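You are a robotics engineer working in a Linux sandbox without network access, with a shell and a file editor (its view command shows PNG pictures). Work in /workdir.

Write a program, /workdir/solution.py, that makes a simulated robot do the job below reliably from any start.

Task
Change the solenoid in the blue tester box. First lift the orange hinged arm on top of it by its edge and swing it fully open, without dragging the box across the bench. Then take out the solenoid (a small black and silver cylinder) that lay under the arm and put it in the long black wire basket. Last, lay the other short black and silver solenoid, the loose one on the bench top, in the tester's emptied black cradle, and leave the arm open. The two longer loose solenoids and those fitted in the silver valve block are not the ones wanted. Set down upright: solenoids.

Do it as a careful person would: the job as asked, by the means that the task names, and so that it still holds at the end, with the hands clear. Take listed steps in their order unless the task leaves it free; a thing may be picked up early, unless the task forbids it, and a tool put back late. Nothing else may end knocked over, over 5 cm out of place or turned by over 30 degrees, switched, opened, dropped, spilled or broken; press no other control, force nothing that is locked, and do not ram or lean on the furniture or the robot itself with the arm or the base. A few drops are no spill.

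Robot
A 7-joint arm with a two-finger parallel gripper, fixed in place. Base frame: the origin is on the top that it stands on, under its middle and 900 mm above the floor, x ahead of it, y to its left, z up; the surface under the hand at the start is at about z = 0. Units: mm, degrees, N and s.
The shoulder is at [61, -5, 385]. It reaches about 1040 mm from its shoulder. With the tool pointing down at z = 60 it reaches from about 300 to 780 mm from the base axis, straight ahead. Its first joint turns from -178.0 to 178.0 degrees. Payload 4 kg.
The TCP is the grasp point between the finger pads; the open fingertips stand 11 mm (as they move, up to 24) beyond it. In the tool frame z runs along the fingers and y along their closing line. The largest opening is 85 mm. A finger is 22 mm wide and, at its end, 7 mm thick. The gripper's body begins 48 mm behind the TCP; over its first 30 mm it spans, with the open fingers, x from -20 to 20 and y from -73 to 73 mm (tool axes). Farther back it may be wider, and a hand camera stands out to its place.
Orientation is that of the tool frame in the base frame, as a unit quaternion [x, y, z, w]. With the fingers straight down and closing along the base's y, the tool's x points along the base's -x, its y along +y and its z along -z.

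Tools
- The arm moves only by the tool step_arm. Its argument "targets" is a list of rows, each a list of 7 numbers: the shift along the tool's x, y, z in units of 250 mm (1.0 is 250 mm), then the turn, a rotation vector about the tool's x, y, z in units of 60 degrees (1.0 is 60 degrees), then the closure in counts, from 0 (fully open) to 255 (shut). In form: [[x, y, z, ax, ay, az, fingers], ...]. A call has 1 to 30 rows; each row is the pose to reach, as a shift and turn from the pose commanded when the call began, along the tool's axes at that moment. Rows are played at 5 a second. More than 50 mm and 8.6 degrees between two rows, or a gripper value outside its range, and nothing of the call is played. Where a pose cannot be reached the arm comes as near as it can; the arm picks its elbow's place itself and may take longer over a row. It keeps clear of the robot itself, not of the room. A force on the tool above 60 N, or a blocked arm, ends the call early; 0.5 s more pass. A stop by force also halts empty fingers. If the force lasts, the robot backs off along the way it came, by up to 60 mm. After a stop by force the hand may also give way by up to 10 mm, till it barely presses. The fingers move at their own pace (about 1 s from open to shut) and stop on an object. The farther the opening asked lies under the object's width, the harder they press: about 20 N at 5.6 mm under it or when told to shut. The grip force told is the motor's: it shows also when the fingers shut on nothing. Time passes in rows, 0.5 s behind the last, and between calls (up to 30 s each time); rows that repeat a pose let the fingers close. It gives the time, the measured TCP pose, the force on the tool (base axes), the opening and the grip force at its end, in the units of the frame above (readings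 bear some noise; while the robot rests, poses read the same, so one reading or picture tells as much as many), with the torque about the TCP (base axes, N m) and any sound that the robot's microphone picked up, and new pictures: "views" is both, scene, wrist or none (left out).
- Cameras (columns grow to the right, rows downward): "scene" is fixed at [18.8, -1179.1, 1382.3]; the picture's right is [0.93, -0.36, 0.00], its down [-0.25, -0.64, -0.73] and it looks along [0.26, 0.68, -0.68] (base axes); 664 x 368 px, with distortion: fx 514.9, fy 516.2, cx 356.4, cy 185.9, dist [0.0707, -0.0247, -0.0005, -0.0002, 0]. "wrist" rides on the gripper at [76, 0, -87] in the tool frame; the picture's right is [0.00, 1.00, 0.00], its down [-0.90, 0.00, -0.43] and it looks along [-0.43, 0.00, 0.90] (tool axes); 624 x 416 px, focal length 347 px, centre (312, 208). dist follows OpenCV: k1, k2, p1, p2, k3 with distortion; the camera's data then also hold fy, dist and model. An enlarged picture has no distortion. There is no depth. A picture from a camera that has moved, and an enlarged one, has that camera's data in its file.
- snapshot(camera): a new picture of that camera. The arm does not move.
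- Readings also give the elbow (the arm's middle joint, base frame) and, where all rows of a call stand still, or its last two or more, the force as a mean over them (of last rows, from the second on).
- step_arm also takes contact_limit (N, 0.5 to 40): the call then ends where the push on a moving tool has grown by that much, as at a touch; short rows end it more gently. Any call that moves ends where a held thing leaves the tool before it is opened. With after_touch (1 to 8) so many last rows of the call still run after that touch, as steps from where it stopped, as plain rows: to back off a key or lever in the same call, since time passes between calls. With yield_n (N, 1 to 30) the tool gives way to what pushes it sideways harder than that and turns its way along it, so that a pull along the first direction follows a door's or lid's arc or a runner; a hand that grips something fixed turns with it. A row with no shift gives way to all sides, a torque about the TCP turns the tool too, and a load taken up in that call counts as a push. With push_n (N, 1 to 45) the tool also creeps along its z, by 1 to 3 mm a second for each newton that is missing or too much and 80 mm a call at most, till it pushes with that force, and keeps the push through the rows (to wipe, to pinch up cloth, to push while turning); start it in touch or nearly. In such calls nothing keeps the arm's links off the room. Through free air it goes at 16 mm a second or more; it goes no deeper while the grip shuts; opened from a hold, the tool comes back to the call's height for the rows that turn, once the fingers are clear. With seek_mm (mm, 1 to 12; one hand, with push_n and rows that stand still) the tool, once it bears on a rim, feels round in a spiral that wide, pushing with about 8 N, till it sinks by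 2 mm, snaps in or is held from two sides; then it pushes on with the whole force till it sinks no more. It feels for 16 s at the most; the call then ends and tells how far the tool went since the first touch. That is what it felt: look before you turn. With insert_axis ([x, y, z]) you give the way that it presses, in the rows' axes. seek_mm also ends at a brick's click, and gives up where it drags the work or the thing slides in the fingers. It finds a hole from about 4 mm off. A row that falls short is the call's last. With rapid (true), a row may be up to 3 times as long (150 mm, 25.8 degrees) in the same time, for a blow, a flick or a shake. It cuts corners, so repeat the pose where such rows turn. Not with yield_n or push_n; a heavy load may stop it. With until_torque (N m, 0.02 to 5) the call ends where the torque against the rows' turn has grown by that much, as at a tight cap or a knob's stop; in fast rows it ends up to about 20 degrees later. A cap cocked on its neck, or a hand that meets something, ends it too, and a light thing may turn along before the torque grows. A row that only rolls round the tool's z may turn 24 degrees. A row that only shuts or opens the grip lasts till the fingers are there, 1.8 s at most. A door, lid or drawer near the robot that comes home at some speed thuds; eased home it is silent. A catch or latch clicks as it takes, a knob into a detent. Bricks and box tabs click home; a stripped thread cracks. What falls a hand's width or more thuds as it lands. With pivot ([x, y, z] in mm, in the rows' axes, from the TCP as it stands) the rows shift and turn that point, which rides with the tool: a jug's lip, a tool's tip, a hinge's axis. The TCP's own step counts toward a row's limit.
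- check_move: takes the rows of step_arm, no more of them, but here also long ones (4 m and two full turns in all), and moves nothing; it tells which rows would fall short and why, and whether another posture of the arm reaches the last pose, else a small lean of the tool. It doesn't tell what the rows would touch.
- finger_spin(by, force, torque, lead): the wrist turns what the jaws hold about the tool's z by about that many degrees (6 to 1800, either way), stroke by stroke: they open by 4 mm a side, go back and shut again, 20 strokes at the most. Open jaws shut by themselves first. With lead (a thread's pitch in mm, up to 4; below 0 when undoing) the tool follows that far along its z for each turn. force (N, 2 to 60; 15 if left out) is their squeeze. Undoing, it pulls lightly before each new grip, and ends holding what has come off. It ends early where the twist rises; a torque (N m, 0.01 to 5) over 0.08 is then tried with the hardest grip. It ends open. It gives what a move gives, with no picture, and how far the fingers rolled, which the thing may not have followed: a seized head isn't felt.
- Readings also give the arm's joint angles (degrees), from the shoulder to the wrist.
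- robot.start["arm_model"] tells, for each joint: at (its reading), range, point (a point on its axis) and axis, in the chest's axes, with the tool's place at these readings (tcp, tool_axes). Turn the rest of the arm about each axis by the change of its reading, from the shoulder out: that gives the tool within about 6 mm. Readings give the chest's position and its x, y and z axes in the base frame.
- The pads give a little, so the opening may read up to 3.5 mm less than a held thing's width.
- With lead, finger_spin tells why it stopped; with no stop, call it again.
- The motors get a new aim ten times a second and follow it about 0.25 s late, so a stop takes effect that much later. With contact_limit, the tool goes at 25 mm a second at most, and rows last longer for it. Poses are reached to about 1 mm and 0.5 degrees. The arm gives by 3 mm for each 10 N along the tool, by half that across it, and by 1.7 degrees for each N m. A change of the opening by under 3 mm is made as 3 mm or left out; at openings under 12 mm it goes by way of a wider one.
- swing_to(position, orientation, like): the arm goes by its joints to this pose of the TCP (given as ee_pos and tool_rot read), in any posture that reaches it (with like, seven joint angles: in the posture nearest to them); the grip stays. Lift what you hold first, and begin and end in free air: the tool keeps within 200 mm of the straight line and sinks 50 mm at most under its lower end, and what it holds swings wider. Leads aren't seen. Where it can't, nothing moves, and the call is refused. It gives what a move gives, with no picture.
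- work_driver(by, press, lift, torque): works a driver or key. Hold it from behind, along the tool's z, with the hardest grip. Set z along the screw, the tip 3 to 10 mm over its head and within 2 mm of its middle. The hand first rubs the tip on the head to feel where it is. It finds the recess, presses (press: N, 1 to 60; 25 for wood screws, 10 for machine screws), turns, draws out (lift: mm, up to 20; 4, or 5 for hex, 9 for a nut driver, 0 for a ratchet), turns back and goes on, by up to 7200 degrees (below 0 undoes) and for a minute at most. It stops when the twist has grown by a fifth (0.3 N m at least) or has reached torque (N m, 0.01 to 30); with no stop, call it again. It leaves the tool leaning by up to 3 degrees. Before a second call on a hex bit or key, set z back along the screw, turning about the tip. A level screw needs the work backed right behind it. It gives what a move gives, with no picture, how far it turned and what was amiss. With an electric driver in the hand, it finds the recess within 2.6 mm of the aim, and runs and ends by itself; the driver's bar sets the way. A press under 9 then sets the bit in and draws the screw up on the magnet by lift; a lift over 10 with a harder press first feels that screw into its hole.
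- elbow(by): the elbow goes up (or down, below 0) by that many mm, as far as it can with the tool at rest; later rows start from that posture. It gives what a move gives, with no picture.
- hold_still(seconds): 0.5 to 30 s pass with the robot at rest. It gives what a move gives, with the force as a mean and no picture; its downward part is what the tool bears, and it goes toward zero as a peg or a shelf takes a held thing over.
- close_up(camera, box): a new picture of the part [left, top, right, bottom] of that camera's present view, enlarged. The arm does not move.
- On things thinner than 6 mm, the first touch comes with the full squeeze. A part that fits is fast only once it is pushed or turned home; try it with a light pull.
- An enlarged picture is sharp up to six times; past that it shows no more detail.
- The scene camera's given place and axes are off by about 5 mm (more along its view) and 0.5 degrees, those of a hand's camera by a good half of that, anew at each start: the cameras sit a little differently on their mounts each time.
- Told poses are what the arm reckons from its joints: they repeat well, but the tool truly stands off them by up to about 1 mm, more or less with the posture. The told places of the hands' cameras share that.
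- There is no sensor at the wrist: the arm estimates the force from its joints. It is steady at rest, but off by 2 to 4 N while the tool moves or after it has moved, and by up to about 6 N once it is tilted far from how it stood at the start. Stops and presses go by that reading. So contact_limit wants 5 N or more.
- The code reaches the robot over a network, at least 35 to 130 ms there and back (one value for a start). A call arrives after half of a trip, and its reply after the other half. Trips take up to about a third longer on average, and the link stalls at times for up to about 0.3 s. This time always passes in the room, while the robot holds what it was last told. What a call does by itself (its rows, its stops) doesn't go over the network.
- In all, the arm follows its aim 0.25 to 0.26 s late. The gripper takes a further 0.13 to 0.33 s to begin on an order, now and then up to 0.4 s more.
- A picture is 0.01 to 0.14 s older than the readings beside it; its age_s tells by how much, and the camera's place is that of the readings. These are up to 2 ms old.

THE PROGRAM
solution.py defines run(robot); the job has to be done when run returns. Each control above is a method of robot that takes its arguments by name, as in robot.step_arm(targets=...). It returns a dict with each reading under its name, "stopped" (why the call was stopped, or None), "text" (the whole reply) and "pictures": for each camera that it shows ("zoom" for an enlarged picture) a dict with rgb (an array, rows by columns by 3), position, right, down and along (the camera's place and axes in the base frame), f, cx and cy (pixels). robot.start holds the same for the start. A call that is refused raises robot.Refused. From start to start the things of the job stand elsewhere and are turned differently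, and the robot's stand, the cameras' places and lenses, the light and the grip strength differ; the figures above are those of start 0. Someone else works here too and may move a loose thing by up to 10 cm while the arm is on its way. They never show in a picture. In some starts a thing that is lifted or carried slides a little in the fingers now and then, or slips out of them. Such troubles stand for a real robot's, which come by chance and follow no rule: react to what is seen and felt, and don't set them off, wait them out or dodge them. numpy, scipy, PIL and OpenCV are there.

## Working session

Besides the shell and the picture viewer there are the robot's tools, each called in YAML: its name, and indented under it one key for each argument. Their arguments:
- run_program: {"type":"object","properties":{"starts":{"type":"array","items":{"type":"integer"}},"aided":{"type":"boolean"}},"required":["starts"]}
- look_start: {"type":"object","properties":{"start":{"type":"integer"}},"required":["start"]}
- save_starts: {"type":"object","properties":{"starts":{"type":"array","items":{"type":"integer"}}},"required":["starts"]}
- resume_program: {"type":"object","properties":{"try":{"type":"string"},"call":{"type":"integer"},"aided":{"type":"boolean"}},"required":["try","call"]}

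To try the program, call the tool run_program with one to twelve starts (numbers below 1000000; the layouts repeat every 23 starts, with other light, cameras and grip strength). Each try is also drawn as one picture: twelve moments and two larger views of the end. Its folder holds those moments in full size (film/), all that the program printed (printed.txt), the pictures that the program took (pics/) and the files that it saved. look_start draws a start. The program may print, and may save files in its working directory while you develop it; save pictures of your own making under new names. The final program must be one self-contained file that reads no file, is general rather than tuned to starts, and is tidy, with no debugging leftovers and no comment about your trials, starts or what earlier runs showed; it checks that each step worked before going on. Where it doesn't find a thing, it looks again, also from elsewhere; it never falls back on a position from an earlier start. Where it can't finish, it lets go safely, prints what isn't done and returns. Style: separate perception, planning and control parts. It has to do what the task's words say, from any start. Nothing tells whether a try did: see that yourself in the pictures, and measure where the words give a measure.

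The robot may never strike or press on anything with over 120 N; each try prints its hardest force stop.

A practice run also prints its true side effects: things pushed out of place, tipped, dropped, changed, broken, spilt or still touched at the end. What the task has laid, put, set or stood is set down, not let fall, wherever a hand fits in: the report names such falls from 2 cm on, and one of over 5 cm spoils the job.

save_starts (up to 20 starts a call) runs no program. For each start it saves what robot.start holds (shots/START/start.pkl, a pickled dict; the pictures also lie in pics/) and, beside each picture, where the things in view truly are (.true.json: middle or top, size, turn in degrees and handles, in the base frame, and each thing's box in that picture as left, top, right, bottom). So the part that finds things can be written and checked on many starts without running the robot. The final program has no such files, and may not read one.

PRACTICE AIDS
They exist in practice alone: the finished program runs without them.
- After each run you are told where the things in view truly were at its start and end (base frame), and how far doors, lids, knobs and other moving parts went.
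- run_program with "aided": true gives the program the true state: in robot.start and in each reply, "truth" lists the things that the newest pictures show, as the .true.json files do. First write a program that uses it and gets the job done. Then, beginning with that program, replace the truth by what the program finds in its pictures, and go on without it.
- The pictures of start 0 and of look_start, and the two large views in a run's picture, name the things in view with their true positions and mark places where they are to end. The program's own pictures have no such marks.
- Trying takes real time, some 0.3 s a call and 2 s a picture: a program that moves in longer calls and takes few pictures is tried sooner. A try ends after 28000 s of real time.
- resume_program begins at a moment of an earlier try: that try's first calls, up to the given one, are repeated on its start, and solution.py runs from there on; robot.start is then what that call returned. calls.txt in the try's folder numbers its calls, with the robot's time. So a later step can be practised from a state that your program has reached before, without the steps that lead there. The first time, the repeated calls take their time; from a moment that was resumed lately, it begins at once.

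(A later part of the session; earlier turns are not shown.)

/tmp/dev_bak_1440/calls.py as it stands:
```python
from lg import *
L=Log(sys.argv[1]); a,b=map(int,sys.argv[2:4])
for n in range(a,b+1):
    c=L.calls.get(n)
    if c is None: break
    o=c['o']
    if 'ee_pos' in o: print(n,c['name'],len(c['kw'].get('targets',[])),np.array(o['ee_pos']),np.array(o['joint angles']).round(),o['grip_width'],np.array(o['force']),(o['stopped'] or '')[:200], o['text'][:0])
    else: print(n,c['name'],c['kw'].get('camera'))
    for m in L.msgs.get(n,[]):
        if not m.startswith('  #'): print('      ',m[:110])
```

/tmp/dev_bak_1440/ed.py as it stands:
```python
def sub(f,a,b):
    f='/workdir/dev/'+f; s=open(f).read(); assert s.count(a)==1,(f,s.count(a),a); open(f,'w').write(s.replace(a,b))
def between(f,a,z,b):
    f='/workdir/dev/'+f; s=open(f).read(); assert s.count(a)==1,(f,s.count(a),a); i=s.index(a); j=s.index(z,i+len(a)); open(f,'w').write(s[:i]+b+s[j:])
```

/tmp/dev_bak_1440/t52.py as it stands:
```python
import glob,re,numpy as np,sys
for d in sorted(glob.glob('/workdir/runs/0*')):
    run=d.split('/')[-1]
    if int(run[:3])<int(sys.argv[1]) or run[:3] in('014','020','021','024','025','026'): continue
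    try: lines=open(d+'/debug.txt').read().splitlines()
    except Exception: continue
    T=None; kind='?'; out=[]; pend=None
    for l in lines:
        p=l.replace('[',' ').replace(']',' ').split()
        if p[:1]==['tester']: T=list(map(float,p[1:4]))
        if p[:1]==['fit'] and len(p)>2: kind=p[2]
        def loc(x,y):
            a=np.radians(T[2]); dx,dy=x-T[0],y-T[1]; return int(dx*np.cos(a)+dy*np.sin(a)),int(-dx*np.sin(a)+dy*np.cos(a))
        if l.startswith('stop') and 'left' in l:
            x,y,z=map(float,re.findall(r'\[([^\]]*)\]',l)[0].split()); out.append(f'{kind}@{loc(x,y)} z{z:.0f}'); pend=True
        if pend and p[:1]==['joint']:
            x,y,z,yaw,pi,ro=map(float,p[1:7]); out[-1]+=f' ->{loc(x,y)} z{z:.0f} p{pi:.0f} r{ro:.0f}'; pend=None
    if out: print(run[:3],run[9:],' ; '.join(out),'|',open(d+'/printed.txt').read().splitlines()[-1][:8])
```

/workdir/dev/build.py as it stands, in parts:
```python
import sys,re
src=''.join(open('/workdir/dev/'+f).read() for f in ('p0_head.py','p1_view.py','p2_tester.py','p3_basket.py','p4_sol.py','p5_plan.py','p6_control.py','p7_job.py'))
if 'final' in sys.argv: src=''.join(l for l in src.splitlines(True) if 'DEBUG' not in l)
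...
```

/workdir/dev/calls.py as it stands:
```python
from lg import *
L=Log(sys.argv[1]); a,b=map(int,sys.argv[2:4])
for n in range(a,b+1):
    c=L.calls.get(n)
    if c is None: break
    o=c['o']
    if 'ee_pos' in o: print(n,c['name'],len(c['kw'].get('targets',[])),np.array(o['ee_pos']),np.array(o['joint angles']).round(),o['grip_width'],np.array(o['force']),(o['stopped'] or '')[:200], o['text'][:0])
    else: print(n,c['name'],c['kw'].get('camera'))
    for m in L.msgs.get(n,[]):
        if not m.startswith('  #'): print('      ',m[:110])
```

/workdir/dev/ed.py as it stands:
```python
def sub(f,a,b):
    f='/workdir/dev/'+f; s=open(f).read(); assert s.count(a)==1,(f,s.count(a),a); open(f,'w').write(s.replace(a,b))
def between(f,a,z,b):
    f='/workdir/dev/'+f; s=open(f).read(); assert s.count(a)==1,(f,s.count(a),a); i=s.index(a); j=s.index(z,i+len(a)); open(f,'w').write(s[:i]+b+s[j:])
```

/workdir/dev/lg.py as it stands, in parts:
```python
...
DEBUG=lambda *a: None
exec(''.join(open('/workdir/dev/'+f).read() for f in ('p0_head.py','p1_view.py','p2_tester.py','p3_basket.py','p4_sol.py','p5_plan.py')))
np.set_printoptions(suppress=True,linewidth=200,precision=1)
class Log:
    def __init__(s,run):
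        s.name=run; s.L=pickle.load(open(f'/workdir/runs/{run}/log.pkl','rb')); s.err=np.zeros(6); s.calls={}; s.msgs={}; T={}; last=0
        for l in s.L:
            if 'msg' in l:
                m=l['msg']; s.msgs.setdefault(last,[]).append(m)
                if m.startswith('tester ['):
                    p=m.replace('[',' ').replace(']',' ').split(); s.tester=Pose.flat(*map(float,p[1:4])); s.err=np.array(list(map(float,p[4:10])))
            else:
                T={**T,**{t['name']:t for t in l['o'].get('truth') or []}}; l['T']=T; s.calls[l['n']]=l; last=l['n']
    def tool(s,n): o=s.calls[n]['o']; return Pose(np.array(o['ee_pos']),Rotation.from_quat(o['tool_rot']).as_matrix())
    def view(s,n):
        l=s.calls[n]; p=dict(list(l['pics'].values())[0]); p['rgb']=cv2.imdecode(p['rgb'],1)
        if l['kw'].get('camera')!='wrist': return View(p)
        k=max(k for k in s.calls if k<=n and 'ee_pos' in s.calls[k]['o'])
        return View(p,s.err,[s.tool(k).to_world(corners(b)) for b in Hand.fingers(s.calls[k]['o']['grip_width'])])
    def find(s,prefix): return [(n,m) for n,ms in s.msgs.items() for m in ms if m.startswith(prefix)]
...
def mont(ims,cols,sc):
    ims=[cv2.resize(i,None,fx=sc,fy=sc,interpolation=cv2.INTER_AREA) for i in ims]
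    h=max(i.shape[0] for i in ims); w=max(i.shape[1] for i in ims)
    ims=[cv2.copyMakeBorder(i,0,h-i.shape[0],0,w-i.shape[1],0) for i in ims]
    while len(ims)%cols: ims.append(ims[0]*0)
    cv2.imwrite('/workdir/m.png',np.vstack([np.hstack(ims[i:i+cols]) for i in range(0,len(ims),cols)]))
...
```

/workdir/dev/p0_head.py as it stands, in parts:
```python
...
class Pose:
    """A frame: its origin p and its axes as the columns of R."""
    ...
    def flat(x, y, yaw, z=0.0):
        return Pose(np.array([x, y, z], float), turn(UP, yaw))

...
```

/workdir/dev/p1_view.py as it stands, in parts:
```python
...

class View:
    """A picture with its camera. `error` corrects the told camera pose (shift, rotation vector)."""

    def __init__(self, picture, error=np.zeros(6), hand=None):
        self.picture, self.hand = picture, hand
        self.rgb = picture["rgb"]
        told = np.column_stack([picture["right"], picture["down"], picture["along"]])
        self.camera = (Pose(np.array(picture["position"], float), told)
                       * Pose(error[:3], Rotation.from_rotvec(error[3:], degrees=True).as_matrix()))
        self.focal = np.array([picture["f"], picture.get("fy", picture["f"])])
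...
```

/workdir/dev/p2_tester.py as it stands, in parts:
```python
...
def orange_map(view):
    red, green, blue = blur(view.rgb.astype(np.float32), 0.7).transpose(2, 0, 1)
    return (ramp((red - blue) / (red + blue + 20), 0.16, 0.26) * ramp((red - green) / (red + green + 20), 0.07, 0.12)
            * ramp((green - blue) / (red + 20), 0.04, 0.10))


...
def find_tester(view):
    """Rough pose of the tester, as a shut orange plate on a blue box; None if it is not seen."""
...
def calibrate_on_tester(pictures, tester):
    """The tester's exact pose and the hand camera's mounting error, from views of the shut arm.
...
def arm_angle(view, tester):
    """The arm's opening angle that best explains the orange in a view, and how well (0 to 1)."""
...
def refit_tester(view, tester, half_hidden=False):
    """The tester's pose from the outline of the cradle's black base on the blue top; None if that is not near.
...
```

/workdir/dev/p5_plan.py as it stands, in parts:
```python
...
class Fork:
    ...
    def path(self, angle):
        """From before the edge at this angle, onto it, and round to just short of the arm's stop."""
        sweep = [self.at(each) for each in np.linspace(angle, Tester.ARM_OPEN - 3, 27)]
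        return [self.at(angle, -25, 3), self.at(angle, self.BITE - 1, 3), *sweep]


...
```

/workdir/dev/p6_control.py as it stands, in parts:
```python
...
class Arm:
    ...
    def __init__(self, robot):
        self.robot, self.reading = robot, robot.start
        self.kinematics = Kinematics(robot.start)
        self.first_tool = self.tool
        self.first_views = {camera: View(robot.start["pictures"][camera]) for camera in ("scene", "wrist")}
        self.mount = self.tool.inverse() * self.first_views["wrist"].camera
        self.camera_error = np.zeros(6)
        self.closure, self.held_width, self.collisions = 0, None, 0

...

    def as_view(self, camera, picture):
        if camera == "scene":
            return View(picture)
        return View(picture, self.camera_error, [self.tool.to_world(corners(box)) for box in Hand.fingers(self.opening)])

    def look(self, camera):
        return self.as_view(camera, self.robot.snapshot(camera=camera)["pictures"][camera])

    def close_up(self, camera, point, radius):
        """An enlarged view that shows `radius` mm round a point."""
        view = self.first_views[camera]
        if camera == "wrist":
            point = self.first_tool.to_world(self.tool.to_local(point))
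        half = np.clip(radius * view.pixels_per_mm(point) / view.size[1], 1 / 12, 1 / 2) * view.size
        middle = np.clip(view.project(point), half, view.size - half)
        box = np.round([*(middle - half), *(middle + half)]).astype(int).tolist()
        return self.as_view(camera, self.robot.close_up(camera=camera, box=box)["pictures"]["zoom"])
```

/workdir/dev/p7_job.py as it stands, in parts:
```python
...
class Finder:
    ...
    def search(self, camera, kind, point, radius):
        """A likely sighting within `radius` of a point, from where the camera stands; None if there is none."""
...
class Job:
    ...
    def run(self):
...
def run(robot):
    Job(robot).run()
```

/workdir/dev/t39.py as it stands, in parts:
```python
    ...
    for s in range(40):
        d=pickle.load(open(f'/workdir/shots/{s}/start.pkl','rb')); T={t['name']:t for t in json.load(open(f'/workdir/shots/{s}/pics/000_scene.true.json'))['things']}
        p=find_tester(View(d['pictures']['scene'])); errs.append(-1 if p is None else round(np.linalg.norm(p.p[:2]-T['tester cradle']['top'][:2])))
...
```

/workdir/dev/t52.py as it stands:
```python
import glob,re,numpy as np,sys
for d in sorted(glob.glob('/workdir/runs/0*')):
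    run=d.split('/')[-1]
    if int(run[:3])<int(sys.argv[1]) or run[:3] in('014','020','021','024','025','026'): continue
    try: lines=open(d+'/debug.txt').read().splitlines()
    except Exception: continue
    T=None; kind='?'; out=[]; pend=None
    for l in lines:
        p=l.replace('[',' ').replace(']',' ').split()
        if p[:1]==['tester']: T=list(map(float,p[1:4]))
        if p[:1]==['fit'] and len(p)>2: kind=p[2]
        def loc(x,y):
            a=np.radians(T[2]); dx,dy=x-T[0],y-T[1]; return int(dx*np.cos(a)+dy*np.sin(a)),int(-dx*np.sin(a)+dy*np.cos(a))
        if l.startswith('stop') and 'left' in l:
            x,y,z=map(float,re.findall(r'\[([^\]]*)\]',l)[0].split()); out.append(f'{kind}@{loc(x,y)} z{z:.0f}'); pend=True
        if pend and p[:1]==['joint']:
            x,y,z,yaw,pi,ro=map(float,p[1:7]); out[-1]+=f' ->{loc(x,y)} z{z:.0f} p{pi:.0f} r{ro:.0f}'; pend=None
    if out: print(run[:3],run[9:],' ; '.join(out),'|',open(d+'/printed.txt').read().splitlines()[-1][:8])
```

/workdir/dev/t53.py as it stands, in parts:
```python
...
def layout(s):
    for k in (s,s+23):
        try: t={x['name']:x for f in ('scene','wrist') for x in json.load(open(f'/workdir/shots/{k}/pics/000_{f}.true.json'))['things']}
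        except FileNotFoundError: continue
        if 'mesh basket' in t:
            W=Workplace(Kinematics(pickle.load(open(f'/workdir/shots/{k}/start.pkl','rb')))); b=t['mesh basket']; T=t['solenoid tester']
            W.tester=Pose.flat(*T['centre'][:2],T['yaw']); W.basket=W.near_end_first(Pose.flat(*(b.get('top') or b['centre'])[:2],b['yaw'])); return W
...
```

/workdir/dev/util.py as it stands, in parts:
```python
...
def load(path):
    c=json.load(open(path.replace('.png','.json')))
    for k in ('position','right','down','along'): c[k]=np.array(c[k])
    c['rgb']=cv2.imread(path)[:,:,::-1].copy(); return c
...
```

```bash
cd /workdir/dev; cat > t60.py <<'E'
from lg import *
L=Log('030_start154'); ims=[]
for n in (3,5,7,9,11,17):
    v=L.view(n); ims+= [np.ascontiguousarray(v.rgb[:,:,::-1]), cv2.cvtColor((orange_map(v)*255).astype(np.uint8),cv2.COLOR_GRAY2BGR)]
mont(ims,4,0.55)
E
python t60.py; grep -h '^tester' ../runs/0{19,22,23,27,30}*/debug.txt | awk '{print $5,$6,$7,$8,$9,$10,$11}' | tr '\n' ';'
```

```text
[-0.4 4.1 -1.3 -0.1 -0.5 -0.1] 0.05;[-0.6 -2.3 -0.4 0.1 -0.0 -0.0] 0.05;[-4.4 -1.2 -3.0 0.0 -0.0 -0.0] 0.06;[1.4 -2.1 1.0 0.2 -0.0 -0.0] 0.07;[-0.6 2.7 -2.0 -0.2 -0.3 -0.1] 0.16;[-2.7 0.5 -2.9 -0.0 -0.2 -0.0] 0.05;[0.6 1.1 6.6 -0.2 0.1 0.0] 0.05;[-1.9 2.6 5.1 0.0 0.0 0.0] 0.11;[-1.8 -1.5 -1.1 0.4 0.2 0.0] 0.05;[2.5 -4.7 -3.9 -0.1 0.0 0.0] 0.07;[-3.2 -2.6 1.2 -0.1 0.0 0.0] 0.11;[1.4 -2.1 -1.8 0.0 0.1 0.0] 0.05;[-1.2 -1.0 -2.1 0.0 0.1 0.0] 0.05;[-0.4 -1.1 -1.8 -0.1 -0.1 -0.0] 0.06;[-0.0 -0.2 3.2 0.3 -0.7 -0.0] 0.07;[0.3 4.4 -2.8 0.3 0.2 0.0] 0.05;[-0.3 0.8 -1.9 0.2 -0.3 -0.0] 0.06;[-4.2 0.8 -5.6 0.2 0.2 0.0] 0.05;[-0.1 -1.7 -1.9 -0.2 -0.2 -0.0] 0.06;[1.7 -0.3 -3.7 0.1 0.1 0.0] 0.05;[0.3 1.5 -4.5 -0.2 0.1 0.0] 0.04;[1.3 -0.4 2.3 -0.3 0.3 0.0] 0.05;[-4.0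 1.6 -1.9 0.4 0.2 0.0] 0.10;[0.6 1.4 1.6 -0.2 -0.1 -0.0] 0.05;[-0.1 1.1 -0.3 0.3 0.1 0.0] 0.09;[-0.2 -2.3 -6.8 -0.2 -0.0 -0.0] 0.04;[-2.1 0.3 2.3 0.1 -0.0 0.0] 0.04;[-2.0 1.4 3.4 0.3 0.1 0.0] 0.04;[0.9 0.2 6.3 0.1 -0.1 -0.0] 0.09;[1.4 -0.7 3.6 -0.0 0.0 0.0] 0.04;[0.0 0.0 0.0 0.0 0.0 0.0] inf;[0.4 -0.9 -5.6 0.0 0.0 0.0] 0.12;[1.3 -0.5 -3.2 -0.0 0.1 0.0] 0.08;[0.5 -0.0 -2.2 0.0 0.2 0.0] 0.06;[-2.8 0.2 -4.6 -0.1 0.1 -0.0] 0.13;[0.9 2.6 -1.5 -0.0 0.3 0.0] 0.08;[-1.6 1.3 -3.4 0.1 0.2 0.0] 0.05;[-0.5 1.8 -3.3 -0.0 0.3 0.0] 0.11;[-1.2 -1.2 -6.3 0.0 -0.2 -0.0] 0.06;[3.1 -1.7 10.9 -0.0 0.4 0.0] 0.04;[-3.2 -1.5 -5.9 0.0 0.1 0.0] 0.13;[-0.9 0.2 -5.6 0.1 -0.2 -0.0] 0.07;[0.8 -1.1 -1.9 0.0 -0.1 -0.0] 0.05;[2.9 4.1 12.0 1.1 -0.8 -0.0] 0.13;[3.2 -0.6 -4.1 0.2 0.2 0.0] 0.04;[-3.0 -4.0 2.1 -0.1 0.2 0.0] 0.05;[0.3 1.2 -2.5 0.2 0.0 -0.0] 0.05;[3.3 2.0 2.3 0.0 0.0 -0.0] 0.04;[1.8 -0.3 1.2 -0.2 -0.1 -0.0] 0.16;[-3.8 0.3 -7.3 -0.1 -0.3 -0.1] 0.05;[1.7 -0.5 5.3 -0.2 0.0 0.0] 0.10;[-2.2 1.8 1.7 0.3 0.1 0.0] 0.05;[-0.6 -1.0 -3.7 0.0 0.1 0.0] 0.11;
```

View /workdir/m.png

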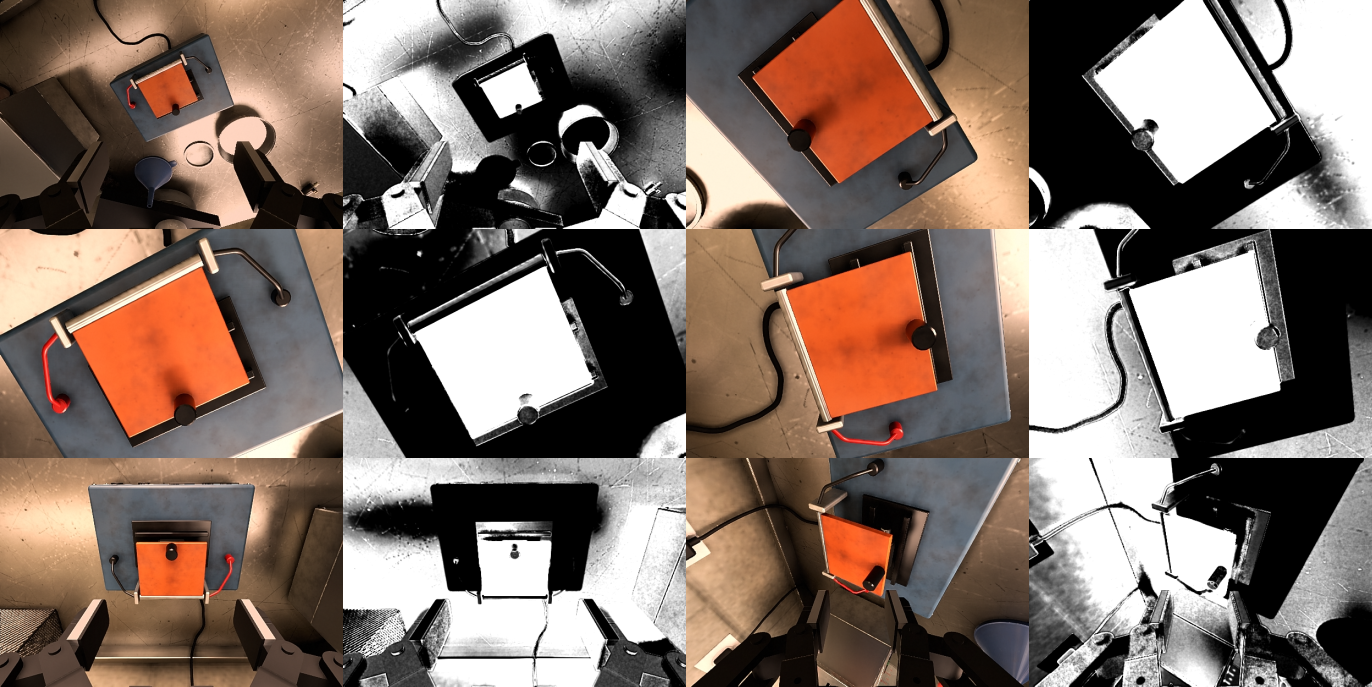

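save_starts:
  starts: [1000,1001,1002,1003,1004,1005,1006,1007,1008,1009,1010,1011,1012,1013,1014,1015,1016,1017,1018,1019]

```text
shots/1000: start.pkl, pics/000_scene.true.json, pics/000_wrist.true.json
shots/1001: start.pkl, pics/000_scene.true.json, pics/000_wrist.true.json
shots/1002: start.pkl, pics/000_scene.true.json, pics/000_wrist.true.json
shots/1003: start.pkl, pics/000_scene.true.json, pics/000_wrist.true.json
shots/1004: start.pkl, pics/000_scene.true.json, pics/000_wrist.true.json
shots/1005: start.pkl, pics/000_scene.true.json, pics/000_wrist.true.json
shots/1006: start.pkl, pics/000_scene.true.json, pics/000_wrist.true.json
shots/1007: start.pkl, pics/000_scene.true.json, pics/000_wrist.true.json
shots/1008: start.pkl, pics/000_scene.true.json, pics/000_wrist.true.json
shots/1009: start.pkl, pics/000_scene.true.json, pics/000_wrist.true.json
shots/1010: start.pkl, pics/000_scene.true.json, pics/000_wrist.true.json
shots/1011: start.pkl, pics/000_scene.true.json, pics/000_wrist.true.json
shots/1012: start.pkl, pics/000_scene.true.json, pics/000_wrist.true.json
shots/1013: start.pkl, pics/000_scene.true.json, pics/000_wrist.true.json
shots/1014: start.pkl, pics/000_scene.true.json, pics/000_wrist.true.json
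shots/1015: start.pkl, pics/000_scene.true.json, pics/000_wrist.true.json
shots/1016: start.pkl, pics/000_scene.true.json, pics/000_wrist.true.json
shots/1017: start.pkl, pics/000_scene.true.json, pics/000_wrist.true.json
shots/1018: start.pkl, pics/000_scene.true.json, pics/000_wrist.true.json
shots/1019: start.pkl, pics/000_scene.true.json, pics/000_wrist.true.json
```

```bash
cd /workdir/dev; cat > t61.py <<'E'
from lg import *
import os
def starts():
    for f in sorted(glob.glob('/workdir/shots/*/start.pkl'),key=lambda f:int(f.split('/')[-2])):
        d=pickle.load(open(f,'rb')); yield int(f.split('/')[-2]),{c:d['pictures'][c]['rgb'] for c in ('scene','wrist')}
    for d in sorted(glob.glob('/workdir/runs/0[1-9]*')):
        s=int(d.split('start')[1])
        if s>=40 and os.path.exists(d+'/log.pkl'):
            l=pickle.load(open(d+'/log.pkl','rb'))[0]
            if l.get('name')=='start' and len(l['pics'])==2: yield s,{c:cv2.imdecode(l['pics'][c]['rgb'],1) for c in ('scene','wrist')}
if __name__=='__main__':
    S=dict(starts()); pickle.dump(S,open('/tmp/starts.pkl','wb'))
    rows=[]
    for s,P in S.items():
        r=[s]
        for c in ('scene','wrist'):
            x=P[c].astype(float).reshape(-1,3); m=x.mean(1); k=(m>40)&(m<200)
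            r+=[np.median(np.log(x[k,0]+1)-np.log(x[k,1]+1)),np.median(np.log(x[k,2]+1)-np.log(x[k,1]+1)),np.median(m)]
        rows.append(r)
    rows=np.array(rows); np.set_printoptions(precision=2)
    print(len(rows)); print(np.percentile(rows[:,1:],[0,5,25,50,75,95,100],axis=0))
    o=np.argsort(rows[:,4]-rows[:,5]); print(rows[o[:5]]); print(rows[o[-8:]])
E
python t61.py
```

```text
112
[[ -0.03  -0.23  84.    -0.12  -0.28  78.  ]
 [ -0.02  -0.19  91.92  -0.02  -0.18  83.37]
 [  0.02  -0.14 106.58   0.03  -0.13  98.25]
 [  0.05  -0.1  114.     0.06  -0.11 107.17]
 [  0.07  -0.08 121.42   0.09  -0.09 116.5 ]
 [  0.1   -0.05 136.63   0.14  -0.04 131.27]
 [  0.23  -0.01 147.33   0.26   0.06 160.33]]
[[ 142.      0.03   -0.08  123.     -0.12    0.06  109.  ]
 [ 145.      0.04   -0.05   84.     -0.04    0.     92.  ]
 [1008.     -0.02   -0.03  101.     -0.02   -0.01  107.33]
 [1016.     -0.02   -0.07  118.33   -0.05   -0.06   92.33]
 [ 113.      0.04   -0.1   106.33   -0.05   -0.06  136.  ]]
[[  14.      0.23   -0.22  122.67    0.13   -0.16  112.67]
 [ 122.      0.06   -0.15  122.33    0.1    -0.19  112.33]
 [ 152.      0.04   -0.14  109.67    0.13   -0.18   79.33]
 [1000.      0.12   -0.14  101.33    0.14   -0.17  100.  ]
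 [ 135.      0.05   -0.11  126.33    0.14   -0.18  126.  ]
 [ 101.      0.03   -0.11  107.33    0.13   -0.2    99.  ]
 [ 160.      0.06   -0.1    95.33    0.17   -0.21   87.33]
 [ 154.      0.05   -0.16  115.      0.26   -0.28  118.67]]
```

```bash
cd /workdir/dev; python - <<'E'
from ed import *
sub('p1_view.py','''class View:
''','''class WhiteBalance:
    """Takes out a camera's colour cast, judged from a wide picture that shows mostly the grey bench and wall."""
    LAMPLIT_GREY = np.array([1.06, 1.0, 0.9])

    def __init__(self, picture):
        colours = picture["rgb"].reshape(-1, 3) + 1.0
        darker, lighter = np.percentile(colours[:, 1], (15, 85))
        colours = colours[(colours[:, 1] >= darker) & (colours[:, 1] <= lighter)]
        gains = self.LAMPLIT_GREY / np.median(colours / colours[:, 1:2], 0)
        levels = np.arange(256.0)[:, None]
        levels = levels * (gains + (1 - gains) * (levels / 255) ** 8)  # glare stays white
        self.table = np.clip(np.round(levels), 0, 255).astype(np.uint8)

    def __call__(self, picture):
        return {**picture, "rgb": self.table[picture["rgb"], np.arange(3)]}


class View:
''')
sub('p6_control.py','''        self.first_views = {camera: View(robot.start["pictures"][camera]) for camera in ("scene", "wrist")}
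''','''        pictures = robot.start["pictures"]
        self.balance = {camera: WhiteBalance(pictures[camera]) for camera in ("scene", "wrist")}
        self.first_views = {camera: View(balance(pictures[camera])) for camera, balance in self.balance.items()}
''')
sub('p6_control.py','''    def as_view(self, camera, picture):
''','''    def as_view(self, camera, picture):
        picture = self.balance[camera](picture)
''')
sub('lg.py','''        if l['kw'].get('camera')!='wrist': return View(p)''','''        if s.WB: p=s.balance(l['kw'].get('camera'))(p)
        if l['kw'].get('camera')!='wrist': return View(p)''')
sub('lg.py','''    def tool(s,n):''','''    WB=True
    def balance(s,c):
        if not hasattr(s,'_b'): s._b={k:WhiteBalance(dict(rgb=cv2.imdecode(p['rgb'],1))) for k,p in s.calls[0]['pics'].items()}
        return s._b[c]
    def tool(s,n):''')
E
python t60.py; cat bench.py | head -50; cat p3_basket.py
```

```text
from lg import *
import multiprocessing as mp
pos,neg=pickle.load(open('/tmp/bench.pkl','rb'))
def view(c):
    p=dict(c['pic']); p['rgb']=cv2.imdecode(p['rgb'],1); return View(p,c['err'],c['hand'])
def one(c):
    k=OLD if c['kind']=='old' else NEW; t=time.time(); s=search_solenoid(view(c),k,c['places'])
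    mid=s.pose.to_world(k.middle)
    return np.linalg.norm((mid-c['t']['centre'])[:2]),abs(tilt_of(s.pose)-c['t']['tilt']),s.score,time.time()-t,s.pose.p,s.pose.R
if __name__=='__main__':
    with mp.Pool(2) as P: R=P.map(one,pos+neg,4)
    pickle.dump(R,open(f'/tmp/bench_{sys.argv[1]}.pkl','wb')); A=np.array([r[:4] for r in R]); a,b=A[:len(pos)],A[len(pos):]
    tol=np.array([8 if c['cam']=='wrist' else 22 for c in pos]); ok=(a[:,0]<tol)&(a[:,2]>26)
    print('pos',len(pos),'found',ok.sum(),'tilt ok',(ok&(a[:,1]<20)).sum(),'wrong>26',((a[:,0]>=tol)&(a[:,2]>26)).sum(),'| neg',len(neg),'>26',(b[:,2]>26).sum(),'>33',(b[:,2]>33).sum(),'max',b[:,2].max().round(1),'t',A[:,3].mean().round(2))
    if len(sys.argv)>2:
        for i in np.where(~ok)[0]: c=pos[i]; print(i,c['run'],c['n'],c['cam'],c['kind'],'basket'*c['basket'],c['t']['centre'],c['t']['tilt'],a[i,:3])
# ---- the basket -----------------------------------------------------------------------

def basket_frame(count):
    """The twelve frame wires: points along each (12, count, 3) and its two faces' normals (12, 2, 3)."""
    half = np.array([Basket.HALF_LENGTH, Basket.HALF_WIDTH, (Basket.RIM - Basket.FLOOR_RING) / 2])
    middle = UP * (Basket.RIM + Basket.FLOOR_RING) / 2
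    wires, normals = [], []
    for along, (first, second) in enumerate(((1, 2), (0, 2), (0, 1))):
        for one, other in itertools.product((-1, 1), repeat=2):
            pair = np.array([np.eye(3)[first] * one, np.eye(3)[second] * other])
            steps = np.linspace(-0.85, 0.85, count)[:, None] * np.eye(3)[along]
            wires.append(middle + half * (pair.sum(0) + steps))
            normals.append(pair)
    return np.array(wires), np.array(normals)


def on_outline(view, wires, normals, poses):
    """For each level pose, which of the wires lie on the basket's outline: (m, 12)."""
    to_eye = view.camera.p - place_flat(wires.mean(1), poses)
    facing = [(place_flat(normals[:, k], poses * [0, 0, 1]) * to_eye).sum(-1) > 0 for k in (0, 1)]
    return facing[0] != facing[1]


def mesh_map(view):
    """Near 1 where the picture is filled with fine pattern, 0 where it is plain, NaN behind the hand."""
    light = np.log(view.rgb.astype(np.float32).mean(2) + 25)
    grain = blur(np.abs(blur(light, 0.5) - blur(light, 1.6)), 1.0)
    grain = cv2.medianBlur(np.clip(grain * 2500, 1, 255).astype(np.uint8), 11).astype(np.float32)
    mesh = ramp(np.log(grain / np.percentile(grain, 35)), 0.5, 1.5) * (1 - blue_map(view))
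    return np.where(view.free_mask() > 0, mesh, np.float32("nan"))


def guess_baskets(view, near):
    """Rough poses of dark, finely patterned boxes of the basket's size in the arm's reach; best and nearest first."""
    places = lattice(np.arange(-1200, 1201, 25), np.arange(-1200, 1201, 25), [Basket.RIM / 2])
    mesh = mesh_map(view)
    distance = np.hypot(places[:, 0], places[:, 1])
    places = places[(distance > 400) & (distance < 1150) & (sample(blur(np.nan_to_num(mesh), 5), view.project(places)) > 0.3)]
    if not len(places):
        return []
    light = blur(view.brightness(), 3 * np.median([view.pixels_per_mm(place) for place in places]))
    wires, normals = basket_frame(6)
    inner, outer = (wires + gap * normals.sum(1)[:, None] for gap in (-10, 14))
    volume = lattice(np.linspace(-160, 160, 8), (-25, 25), (25, 70, 115))

    def score(poses):
        seen = lambda image, points: sample(image, view.project(place_flat(points.reshape(-1, 3), poses)),
                                            np.nan).reshape((len(poses),) + points.shape[:-1])
        darker = np.clip(seen(light, outer) - seen(light, inner), -0.4, 0.4)
        per_wire = np.nan_to_num(seen(mesh, inner) - seen(mesh, outer) + darker, nan=0.2).mean(2)
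        share = on_outline(view, wires, normals, poses) * np.repeat([2.0, 1.0, 1.0], 4)
        return (per_wire * share).sum(1) / share.sum(1) + np.nan_to_num(seen(mesh, volume), nan=0.5).mean(1)

    grid = [np.column_stack([places[:, :2], np.full(len(places), yaw)]) for yaw in range(0, 180, 9)]
    peaks = distinct_peaks(np.vstack(grid), np.concatenate([score(poses) for poses in grid]), (60, 60, 20), 8)
    rows, scores = map(np.array, zip(*(climb(score, peak, (10, 10, 4), 3) for peak in peaks)))
    merits = np.where(scores > 1.0, scores - np.linalg.norm(rows[:, :2] - near[:2], axis=1) / 1500, -np.inf)
    return [Pose.flat(*row) for row in distinct_peaks(rows, merits, (150, 150, 180), 2)]


def frame_wires(view, light, pose, half_gap, half_length, reach):
    """Shift along the pose's y, and strength, of the best fit of the four frame wires that run along its x."""
    shifts = np.arange(-reach - 8, reach + 8.1, 0.5)
    energy = np.zeros(len(shifts))
    for (z, weight), side in itertools.product(((Basket.RIM, 1.0), (Basket.FLOOR_RING, 0.7)), (-1, 1)):
        points = lattice(side * half_gap + shifts, np.linspace(-half_length, half_length, 120), [z])[:, [1, 0, 2]]
        steps = np.gradient(sample(light, view.project(pose.to_world(points)), np.nan).reshape(len(shifts), 3, 40), axis=0)
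        energy += weight * np.sqrt(np.abs(np.nansum(steps, 2) / np.isfinite(steps).sum(2).clip(20))).mean(1)
    strength = np.convolve(energy, np.where(np.abs(np.arange(-8, 8.1, 0.5)) <= 3, 1 / 13, -0.5 / 20), "valid")
    return shifts[16 + np.argmax(strength)], strength.max()


def fit_basket(view, guess):
    """The basket's exact pose from its frame wires, seen from above; None if they are not there."""
    light, pose = view.brightness(), guess
    for yaws, reach in ((np.arange(-8, 8.1, 0.8), 25), (np.arange(-0.8, 0.9, 0.2), 4)):
        turned = [Pose.flat(*pose.p[:2], pose.yaw + yaw) for yaw in yaws]
        fits = [frame_wires(view, light, each, Basket.HALF_WIDTH, 160, reach) for each in turned]
        pose, (across, sides) = max(zip(turned, fits), key=lambda pair: pair[1][1])
        pose = pose.moved(pose.R[:, 1] * across)
        along, ends = frame_wires(view, light, pose.turned(UP, -90), Basket.HALF_LENGTH, 36, 90)
        pose = pose.moved(pose.R[:, 0] * along)
    DEBUG('basket fit', pose.p, pose.yaw, sides, ends)
    return pose if sides > 0.7 and ends > 0.3 else None


def refit_basket(view, basket, hand):
    """The basket's pose, corrected from a close view of the frame round the hand; None if the frame is not there."""
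    light, beside_hand = view.brightness(), basket.moved(basket.R[:, 0] * basket.to_local(hand)[0])
    across, sides = frame_wires(view, light, beside_hand, Basket.HALF_WIDTH, 80, 7)
    along, ends = frame_wires(view, light, basket.turned(UP, -90), Basket.HALF_LENGTH, 36, 100)
    DEBUG('rim', across, sides, along, ends)
    ends_seen = ends > 0.4
    if sides < (0.33 if ends_seen and abs(along) < 6 else 0.45) or abs(across) > 6.5:
        return None
    return basket.moved(basket.R @ [along if ends_seen else 0, across, 0])
```

View /workdir/m.png

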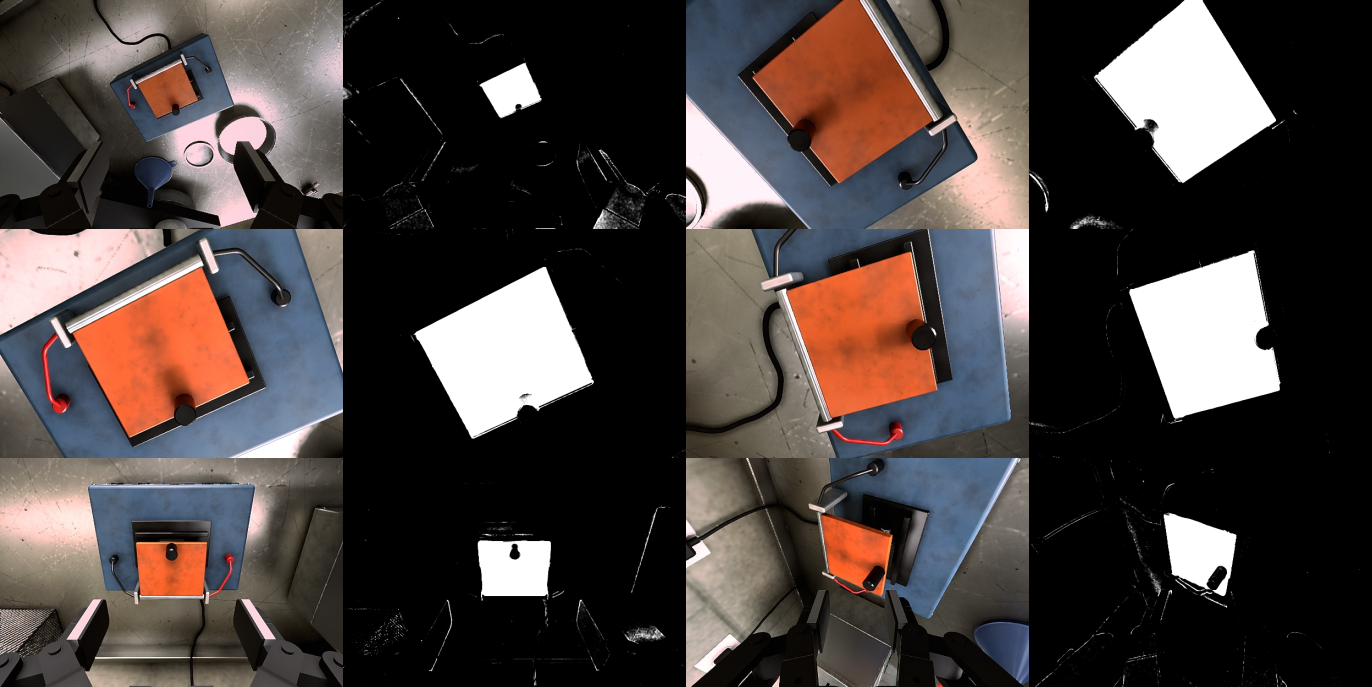

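```bash
cd /workdir/dev; python - <<'E'
from ed import *
between('p1_view.py','class WhiteBalance:','class View:','''class WhiteBalance:
    """Takes out a camera's colour cast, judged from a wide picture that shows mostly the grey bench and wall."""
    LAMPLIT_GREY = np.array([1.06, 1.0, 0.9])

    def __init__(self, picture):
        colours = picture["rgb"].reshape(-1, 3) + 1.0
        darker, lighter = np.percentile(colours[:, 1], (15, 85))
        colours = colours[(colours[:, 1] >= darker) & (colours[:, 1] <= lighter)]
        self.gains = self.LAMPLIT_GREY / np.median(colours / colours[:, 1:2], 0)

    def __call__(self, picture):
        glare = (picture["rgb"].min(2, keepdims=True) / 255) ** 8  # which stays white
        rgb = picture["rgb"] * (self.gains + (1 - self.gains) * glare)
        return {**picture, "rgb": np.minimum(np.round(rgb), 255).astype(np.uint8)}


''')
E
cat > t62.py <<'E'
from lg import *
import multiprocessing as mp, re, os
def one(run):
    out=[]
    for wb in (False,True):
        L=Log(run); L.WB=wb
        tr=re.search(r'\d+',run.split('start')[1]); s=int(tr.group())%23
        T={t['name']:t for t in json.load(open(f'/workdir/shots/{s}/pics/000_scene.true.json'))['things']}['solenoid tester']
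        true=Pose.flat(*T['centre'][:2],T['yaw'])
        n0=L.find('tester [')[-1][0]; ns=[n for n,c in L.calls.items() if n<=n0 and c['name']=='close_up'][-3:]
        sc=find_tester(L.view(1)); err0=L.err; L.err=np.zeros(6)
        nw=[n for n,c in L.calls.items() if n<=n0 and c['name']=='snapshot' and c['kw']['camera']=='wrist'][-1]
        ro=find_tester(L.view(nw))
        te,err,mis=calibrate_on_tester([L.view(n).picture for n in ns],ro or sc or true); L.err=err
        arms=[arm_angle(L.view(n),te)[1] for n,m in L.find('arm ')][:6]
        vals=[]
        import lg; lg.DEBUG=lambda *a: vals.append(a[-1])
        for n,m in L.find('refit')[:5]: refit_tester(L.view(n),te)
        out.append((np.linalg.norm(sc.p-true.p) if sc else 99,np.linalg.norm(ro.p-true.p) if ro else 99,np.linalg.norm(te.p-true.p),mis,min(arms),min(vals or [9]),np.mean(vals or [0.7])))
    return out
if __name__=='__main__':
    runs=[os.path.basename(d) for p in ('019','022','023','027','030') for d in sorted(glob.glob(f'/workdir/runs/{p}_*'))]
    with mp.Pool(2) as P: R=np.array(P.map(one,runs))
    np.set_printoptions(precision=2)
    for k in (0,1): print(np.percentile(R[:,k],[0,5,50,95,100],axis=0))
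    for r,x in zip(runs,R):
        if (x[:,:2]>50).any() or x[:,2].max()>2.2 or x[:,4].min()<0.8 or x[:,5].min()<0.35: print(r,x[0],x[1])
E
export OMP_NUM_THREADS=1 OPENBLAS_NUM_THREADS=1; time python t62.py; ls -la /tmp/bench*.pkl | tail -3; grep -l bench.pkl *.py
```

```text
[[ 1.51  0.69  0.23  0.04  0.37  0.04  0.11]
 [ 3.48  1.12  0.49  0.04  0.9   0.28  0.51]
 [12.76  4.61  1.    0.05  0.95  0.35  0.63]
 [24.79  8.62  2.39  0.13  0.97  0.39  0.72]
 [29.97 99.    4.85  0.16  0.97  0.39  0.75]]
[[ 1.92  0.3   0.24  0.04  0.93  0.17  0.22]
 [ 3.43  1.96  0.48  0.04  0.93  0.31  0.54]
 [12.82  4.48  0.95  0.05  0.96  0.35  0.63]
 [24.79  8.31  2.37  0.16  0.97  0.38  0.7 ]
 [33.9  11.53  2.68  0.18  0.97  0.39  0.73]]
019_start101 [14.26  6.84  2.33  0.05  0.94  0.3   0.57] [14.15  8.56  2.32  0.05  0.96  0.35  0.67]
019_start107 [7.74 6.33 1.04 0.06 0.97 0.36 0.66] [7.81 6.37 1.04 0.07 0.97 0.34 0.64]
019_start112 [19.98  3.47  0.53  0.07  0.93  0.35  0.61] [18.6   6.31  0.52  0.07  0.93  0.33  0.58]
019_start113 [5.44 7.55 1.3  0.16 0.95 0.28 0.52] [5.01 6.96 0.91 0.18 0.95 0.31 0.56]
019_start114 [19.82  6.04  1.01  0.05  0.96  0.31  0.55] [16.    7.41  1.01  0.05  0.97  0.33  0.59]
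019_start97 [8.98 6.59 0.76 0.05 0.96 0.34 0.65] [6.89 7.47 0.76 0.05 0.96 0.35 0.66]
022_start117 [16.57  3.51  1.42  0.07  0.93  0.34  0.62] [16.86  2.63  1.32  0.1   0.94  0.31  0.59]
022_start118 [22.2   5.61  2.39  0.11  0.92  0.38  0.62] [22.35  5.76  2.43  0.12  0.93  0.37  0.62]
022_start126 [17.53  5.01  1.07  0.05  0.96  0.35  0.67] [17.4   4.97  1.07  0.05  0.97  0.33  0.65]
022_start129 [18.33  4.69  0.62  0.06  0.96  0.34  0.59] [16.76  4.72  0.63  0.06  0.97  0.37  0.62]
023_start132 [9.75 4.97 0.68 0.04 0.96 0.31 0.55] [13.05  6.76  0.67  0.04  0.96  0.35  0.6 ]
023_start133 [5.1  8.11 0.23 0.05 0.95 0.34 0.58] [3.27 8.11 0.24 0.06 0.96 0.33 0.57]
023_start135 [7.52 7.1  1.46 0.05 0.84 0.38 0.61] [8.21 7.01 1.45 0.06 0.97 0.34 0.65]
023_start136 [10.51  3.77  0.62  0.09  0.96  0.32  0.59] [10.47  3.52  0.64  0.1   0.96  0.35  0.62]
023_start137 [16.55  1.85  0.9   0.04  0.97  0.17  0.58] [16.12  0.3   0.89  0.04  0.97  0.17  0.56]
023_start138 [9.34 5.89 0.75 0.04 0.95 0.34 0.69] [9.8  5.91 0.75 0.04 0.95 0.34 0.69]
023_start139 [13.79  4.44  0.99  0.04  0.92  0.35  0.71] [14.69  4.42  0.99  0.05  0.95  0.33  0.69]
027_start140 [24.56  6.51  1.16  0.09  0.95  0.34  0.65] [22.49  7.37  1.17  0.05  0.96  0.38  0.7 ]
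027_start142 [23.98  2.48  0.8   0.12  0.96  0.32  0.54] [24.86  1.99  0.87  0.05  0.95  0.34  0.6 ]
027_start143 [17.1   3.8   0.95  0.08  0.94  0.33  0.61] [17.18  4.4   0.94  0.08  0.94  0.34  0.61]
027_start144 [15.68  4.62  0.5   0.06  0.95  0.34  0.62] [14.02  4.16  0.5   0.06  0.95  0.35  0.63]
027_start145 [3.45 1.16 1.14 0.13 0.9  0.27 0.54] [4.47 4.22 0.64 0.11 0.95 0.37 0.63]
027_start146 [17.18  7.43  0.77  0.08  0.96  0.31  0.51] [12.93  7.16  0.78  0.08  0.96  0.34  0.54]
027_start149 [16.02  4.18  1.64  0.06  0.97  0.33  0.63] [16.82  4.12  1.63  0.05  0.97  0.36  0.66]
027_start150 [29.97  9.75  1.24  0.04  0.95  0.32  0.64] [33.9  11.53  1.24  0.04  0.95  0.35  0.7 ]
027_start151 [10.43  0.69  1.1   0.13  0.93  0.34  0.63] [12.71  1.03  1.07  0.1   0.93  0.37  0.66]
030_start152 [4.65 2.81 2.23 0.07 0.92 0.38 0.7 ] [5.37 1.94 2.26 0.07 0.93 0.34 0.63]
030_start154 [ 7.74 99.    4.85  0.13  0.37  0.04  0.11] [7.4  3.85 1.13 0.18 0.94 0.18 0.22]
030_start156 [29.68  2.35  2.68  0.05  0.95  0.35  0.69] [30.87  2.57  2.68  0.05  0.95  0.37  0.72]
030_start157 [19.73  0.8   1.16  0.05  0.96  0.32  0.65] [19.1   4.41  1.16  0.05  0.96  0.34  0.68]
030_start159 [15.7   4.54  0.63  0.16  0.95  0.29  0.52] [15.13  5.28  0.62  0.1   0.96  0.35  0.59]
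030_start160 [7.08 5.13 0.45 0.05 0.92 0.38 0.63] [7.1  4.45 0.41 0.06 0.96 0.34 0.61]
030_start161 [10.93  7.69  2.38  0.1   0.94  0.34  0.64] [8.16 7.72 2.43 0.15 0.94 0.33 0.63]
030_start163 [12.17  2.02  0.8   0.11  0.97  0.31  0.48] [11.03  2.28  0.74  0.07  0.97  0.34  0.52]
-rw-r--r-- 1 agent agent    102086 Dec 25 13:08 /tmp/bench_base.pkl
-rw-r--r-- 1 agent agent    102086 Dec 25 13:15 /tmp/bench_v1.pkl
-rw-r--r-- 1 agent agent    102086 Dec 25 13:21 /tmp/bench_v2.pkl
bench.py
mkbench.py
real	1m17.041s
user	2m8.938s
sys	0m11.358s
```

```bash
cd /workdir/dev; export OMP_NUM_THREADS=1 OPENBLAS_NUM_THREADS=1; python - <<'E'
from lg import *
pos,neg=pickle.load(open('/tmp/bench.pkl','rb')); B={}
for r in {c['run'] for c in pos+neg}:
    L=Log(r.split('/')[-1]); B[r]={k:L.balance(k).gains for k in L.calls[0]['pics']}
pickle.dump(B,open('/tmp/gains.pkl','wb')); print(len(B), pos[0].keys())
from ed import *
sub('bench.py',"return View(p,c['err'],c['hand'])","w=object.__new__(WhiteBalance); w.gains=G[c['run']].get(c['cam'],np.ones(3)); return View(w(p),c['err'],c['hand'])")
sub('bench.py',"def view(c):","G=pickle.load(open('/tmp/gains.pkl','rb'))\ndef view(c):")
E
time python bench.py wb; python - <<'E'
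import pickle,numpy as np
pos,neg=pickle.load(open('/tmp/bench.pkl','rb'))
for t in ('v2','wb'):
    R=pickle.load(open(f'/tmp/bench_{t}.pkl','rb')); A=np.array([r[:4] for r in R]); a,b=A[:len(pos)],A[len(pos):]
    tol=np.array([8 if c['cam']=='wrist' else 22 for c in pos]); ok=(a[:,0]<tol)&(a[:,2]>26)
    print(t,ok.sum(),(ok&(a[:,1]<20)).sum(),a[ok,2].mean(),(b[:,2]>26).sum(),b[:,2].max())
E
```

```text
32 dict_keys(['run', 'n', 'kind', 'rad', 'places', 't', 'pic', 'err', 'hand', 'cam', 'basket'])
pos 242 found 227 tilt ok 219 wrong>26 7 | neg 200 >26 17 >33 2 max 43.0 t 1.51
v2 231 219 48.63509516436529 17 43.06456913051933
wb 227 219 48.82224914276543 17 42.9502163038047
real	5m34.308s
user	10m40.820s
sys	0m16.633s
```

```bash
cd /workdir/dev; python t52.py 30; python calls.py 030_start155 40 130 | grep -v -E 'close_up|kinds|snapshot' | awk '!/fit / || /fit.* (2[4-9]|[34][0-9])\.[0-9]$/' | cut -c1-150 | head -90
```

```text
030 155 old@(335, 221) z241 ->(508, -267) z6 p18 r72 | Not done
030 158 old@(8, 0) z156 ->(-28, -11) z100 p-22 r60 ; old@(282, 63) z117 ->(0, -3) z92 p-0 r6 ; new@(213, -236) z250 ->(239, -207) z12 p0 r-111 ; new@(235, -205) z249 ->(176, -85) z12 p-0 r108 ; new@(180, -82) z176 ->(253, -10) z12 p0 r30 | Done: th
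030 160 old@(11, -7) z178 ->(19, -2) z91 p-2 r-59 ; old@(16, 0) z225 ->(-32, 0) z91 p-2 r-59 ; old@(291, 12) z203 ->(-6, -352) z10 p-1 r-0 ; new@(-12, -295) z248 ->(32, -285) z12 p-1 r90 ; new@(37, -189) z224 ->(-67, -101) z13 p-1 r110 ; new@(-63, -107) z78 ->(-26, -95) z30 p-89 r15 | Done: th
40 step_arm 15 [904.1 -21.8 240.6] [   5.   72.   37.   18.  -33.   68. -131.] 0.0 [ 1.9 -1.3 -0.6] stopped in row 12: the held thing left the tool; t
       stop stopped in row 12: the held thing left the tool; the command [904.1 -21.8 240.6] [1.9 -1.3 -0.6]
       SETBACK the solenoid slipped out of the fingers
41 step_arm 2 [903.5 -21.8 249.9] [   5.   72.   37.   17.  -32.   69. -132.] 0.0 [ 0.6 -1.3  0.5]  
42 step_arm 4 [903.5 -21.6 249.9] [   5.   72.   37.   17.  -32.   69. -132.] 85.2 [ 0.6 -1.3  0.5]  
43 step_arm 21 [911.1 -80.9 296.8] [ -4.  67.  19.  19. -22.  65.  21.] 85.2 [ 0.7 -0.4 -0.3]  
44 step_arm 3 [912.2 -86.3 299.7] [ -4.  67.  18.  19. -20.  65.  32.] 85.2 [-0.3 -1.6 -0.8]  
82 step_arm 8 [730.8 -20.  361. ] [  1.  60.  20.  16. -18. 104.   3.] 85.2 [ 0.8 -0.8  0. ]  
83 step_arm 2 [731.3 -19.5 359.2] [  1.  61.  20.  14. -18. 106.   3.] 85.2 [ 0.3 -1.9  0. ]  
       fit scene old 24 [327.7 -235.4 12.7] -26.7 -1.04 1.24 38.5
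109 step_arm 10 [489.1  -0.6 400.1] [ 23.   4.  25. 108.  -3.  49.   4.] 85.2 [ 0.2 -0.7 -0.8]  
110 step_arm 2 [490.8  -0.4 400. ] [ 23.   4.  25. 107.  -3.  49.   3.] 85.2 [ 0.8 -0.2 -0.2]  
       fit wrist old 24 [617.8 181.3 19.6] -42.2 11.1 151.3 24.2
       fit scene old 24 [328.0 -235.3 12.7] -26.7 -1.10 0.84 37.9
129 step_arm 12 [ 364.4 -304.3  399.6] [ -4.   4.  45. 108.  -6.  49.   6.] 85.2 [ 1.  -0.3  0.3]  
```

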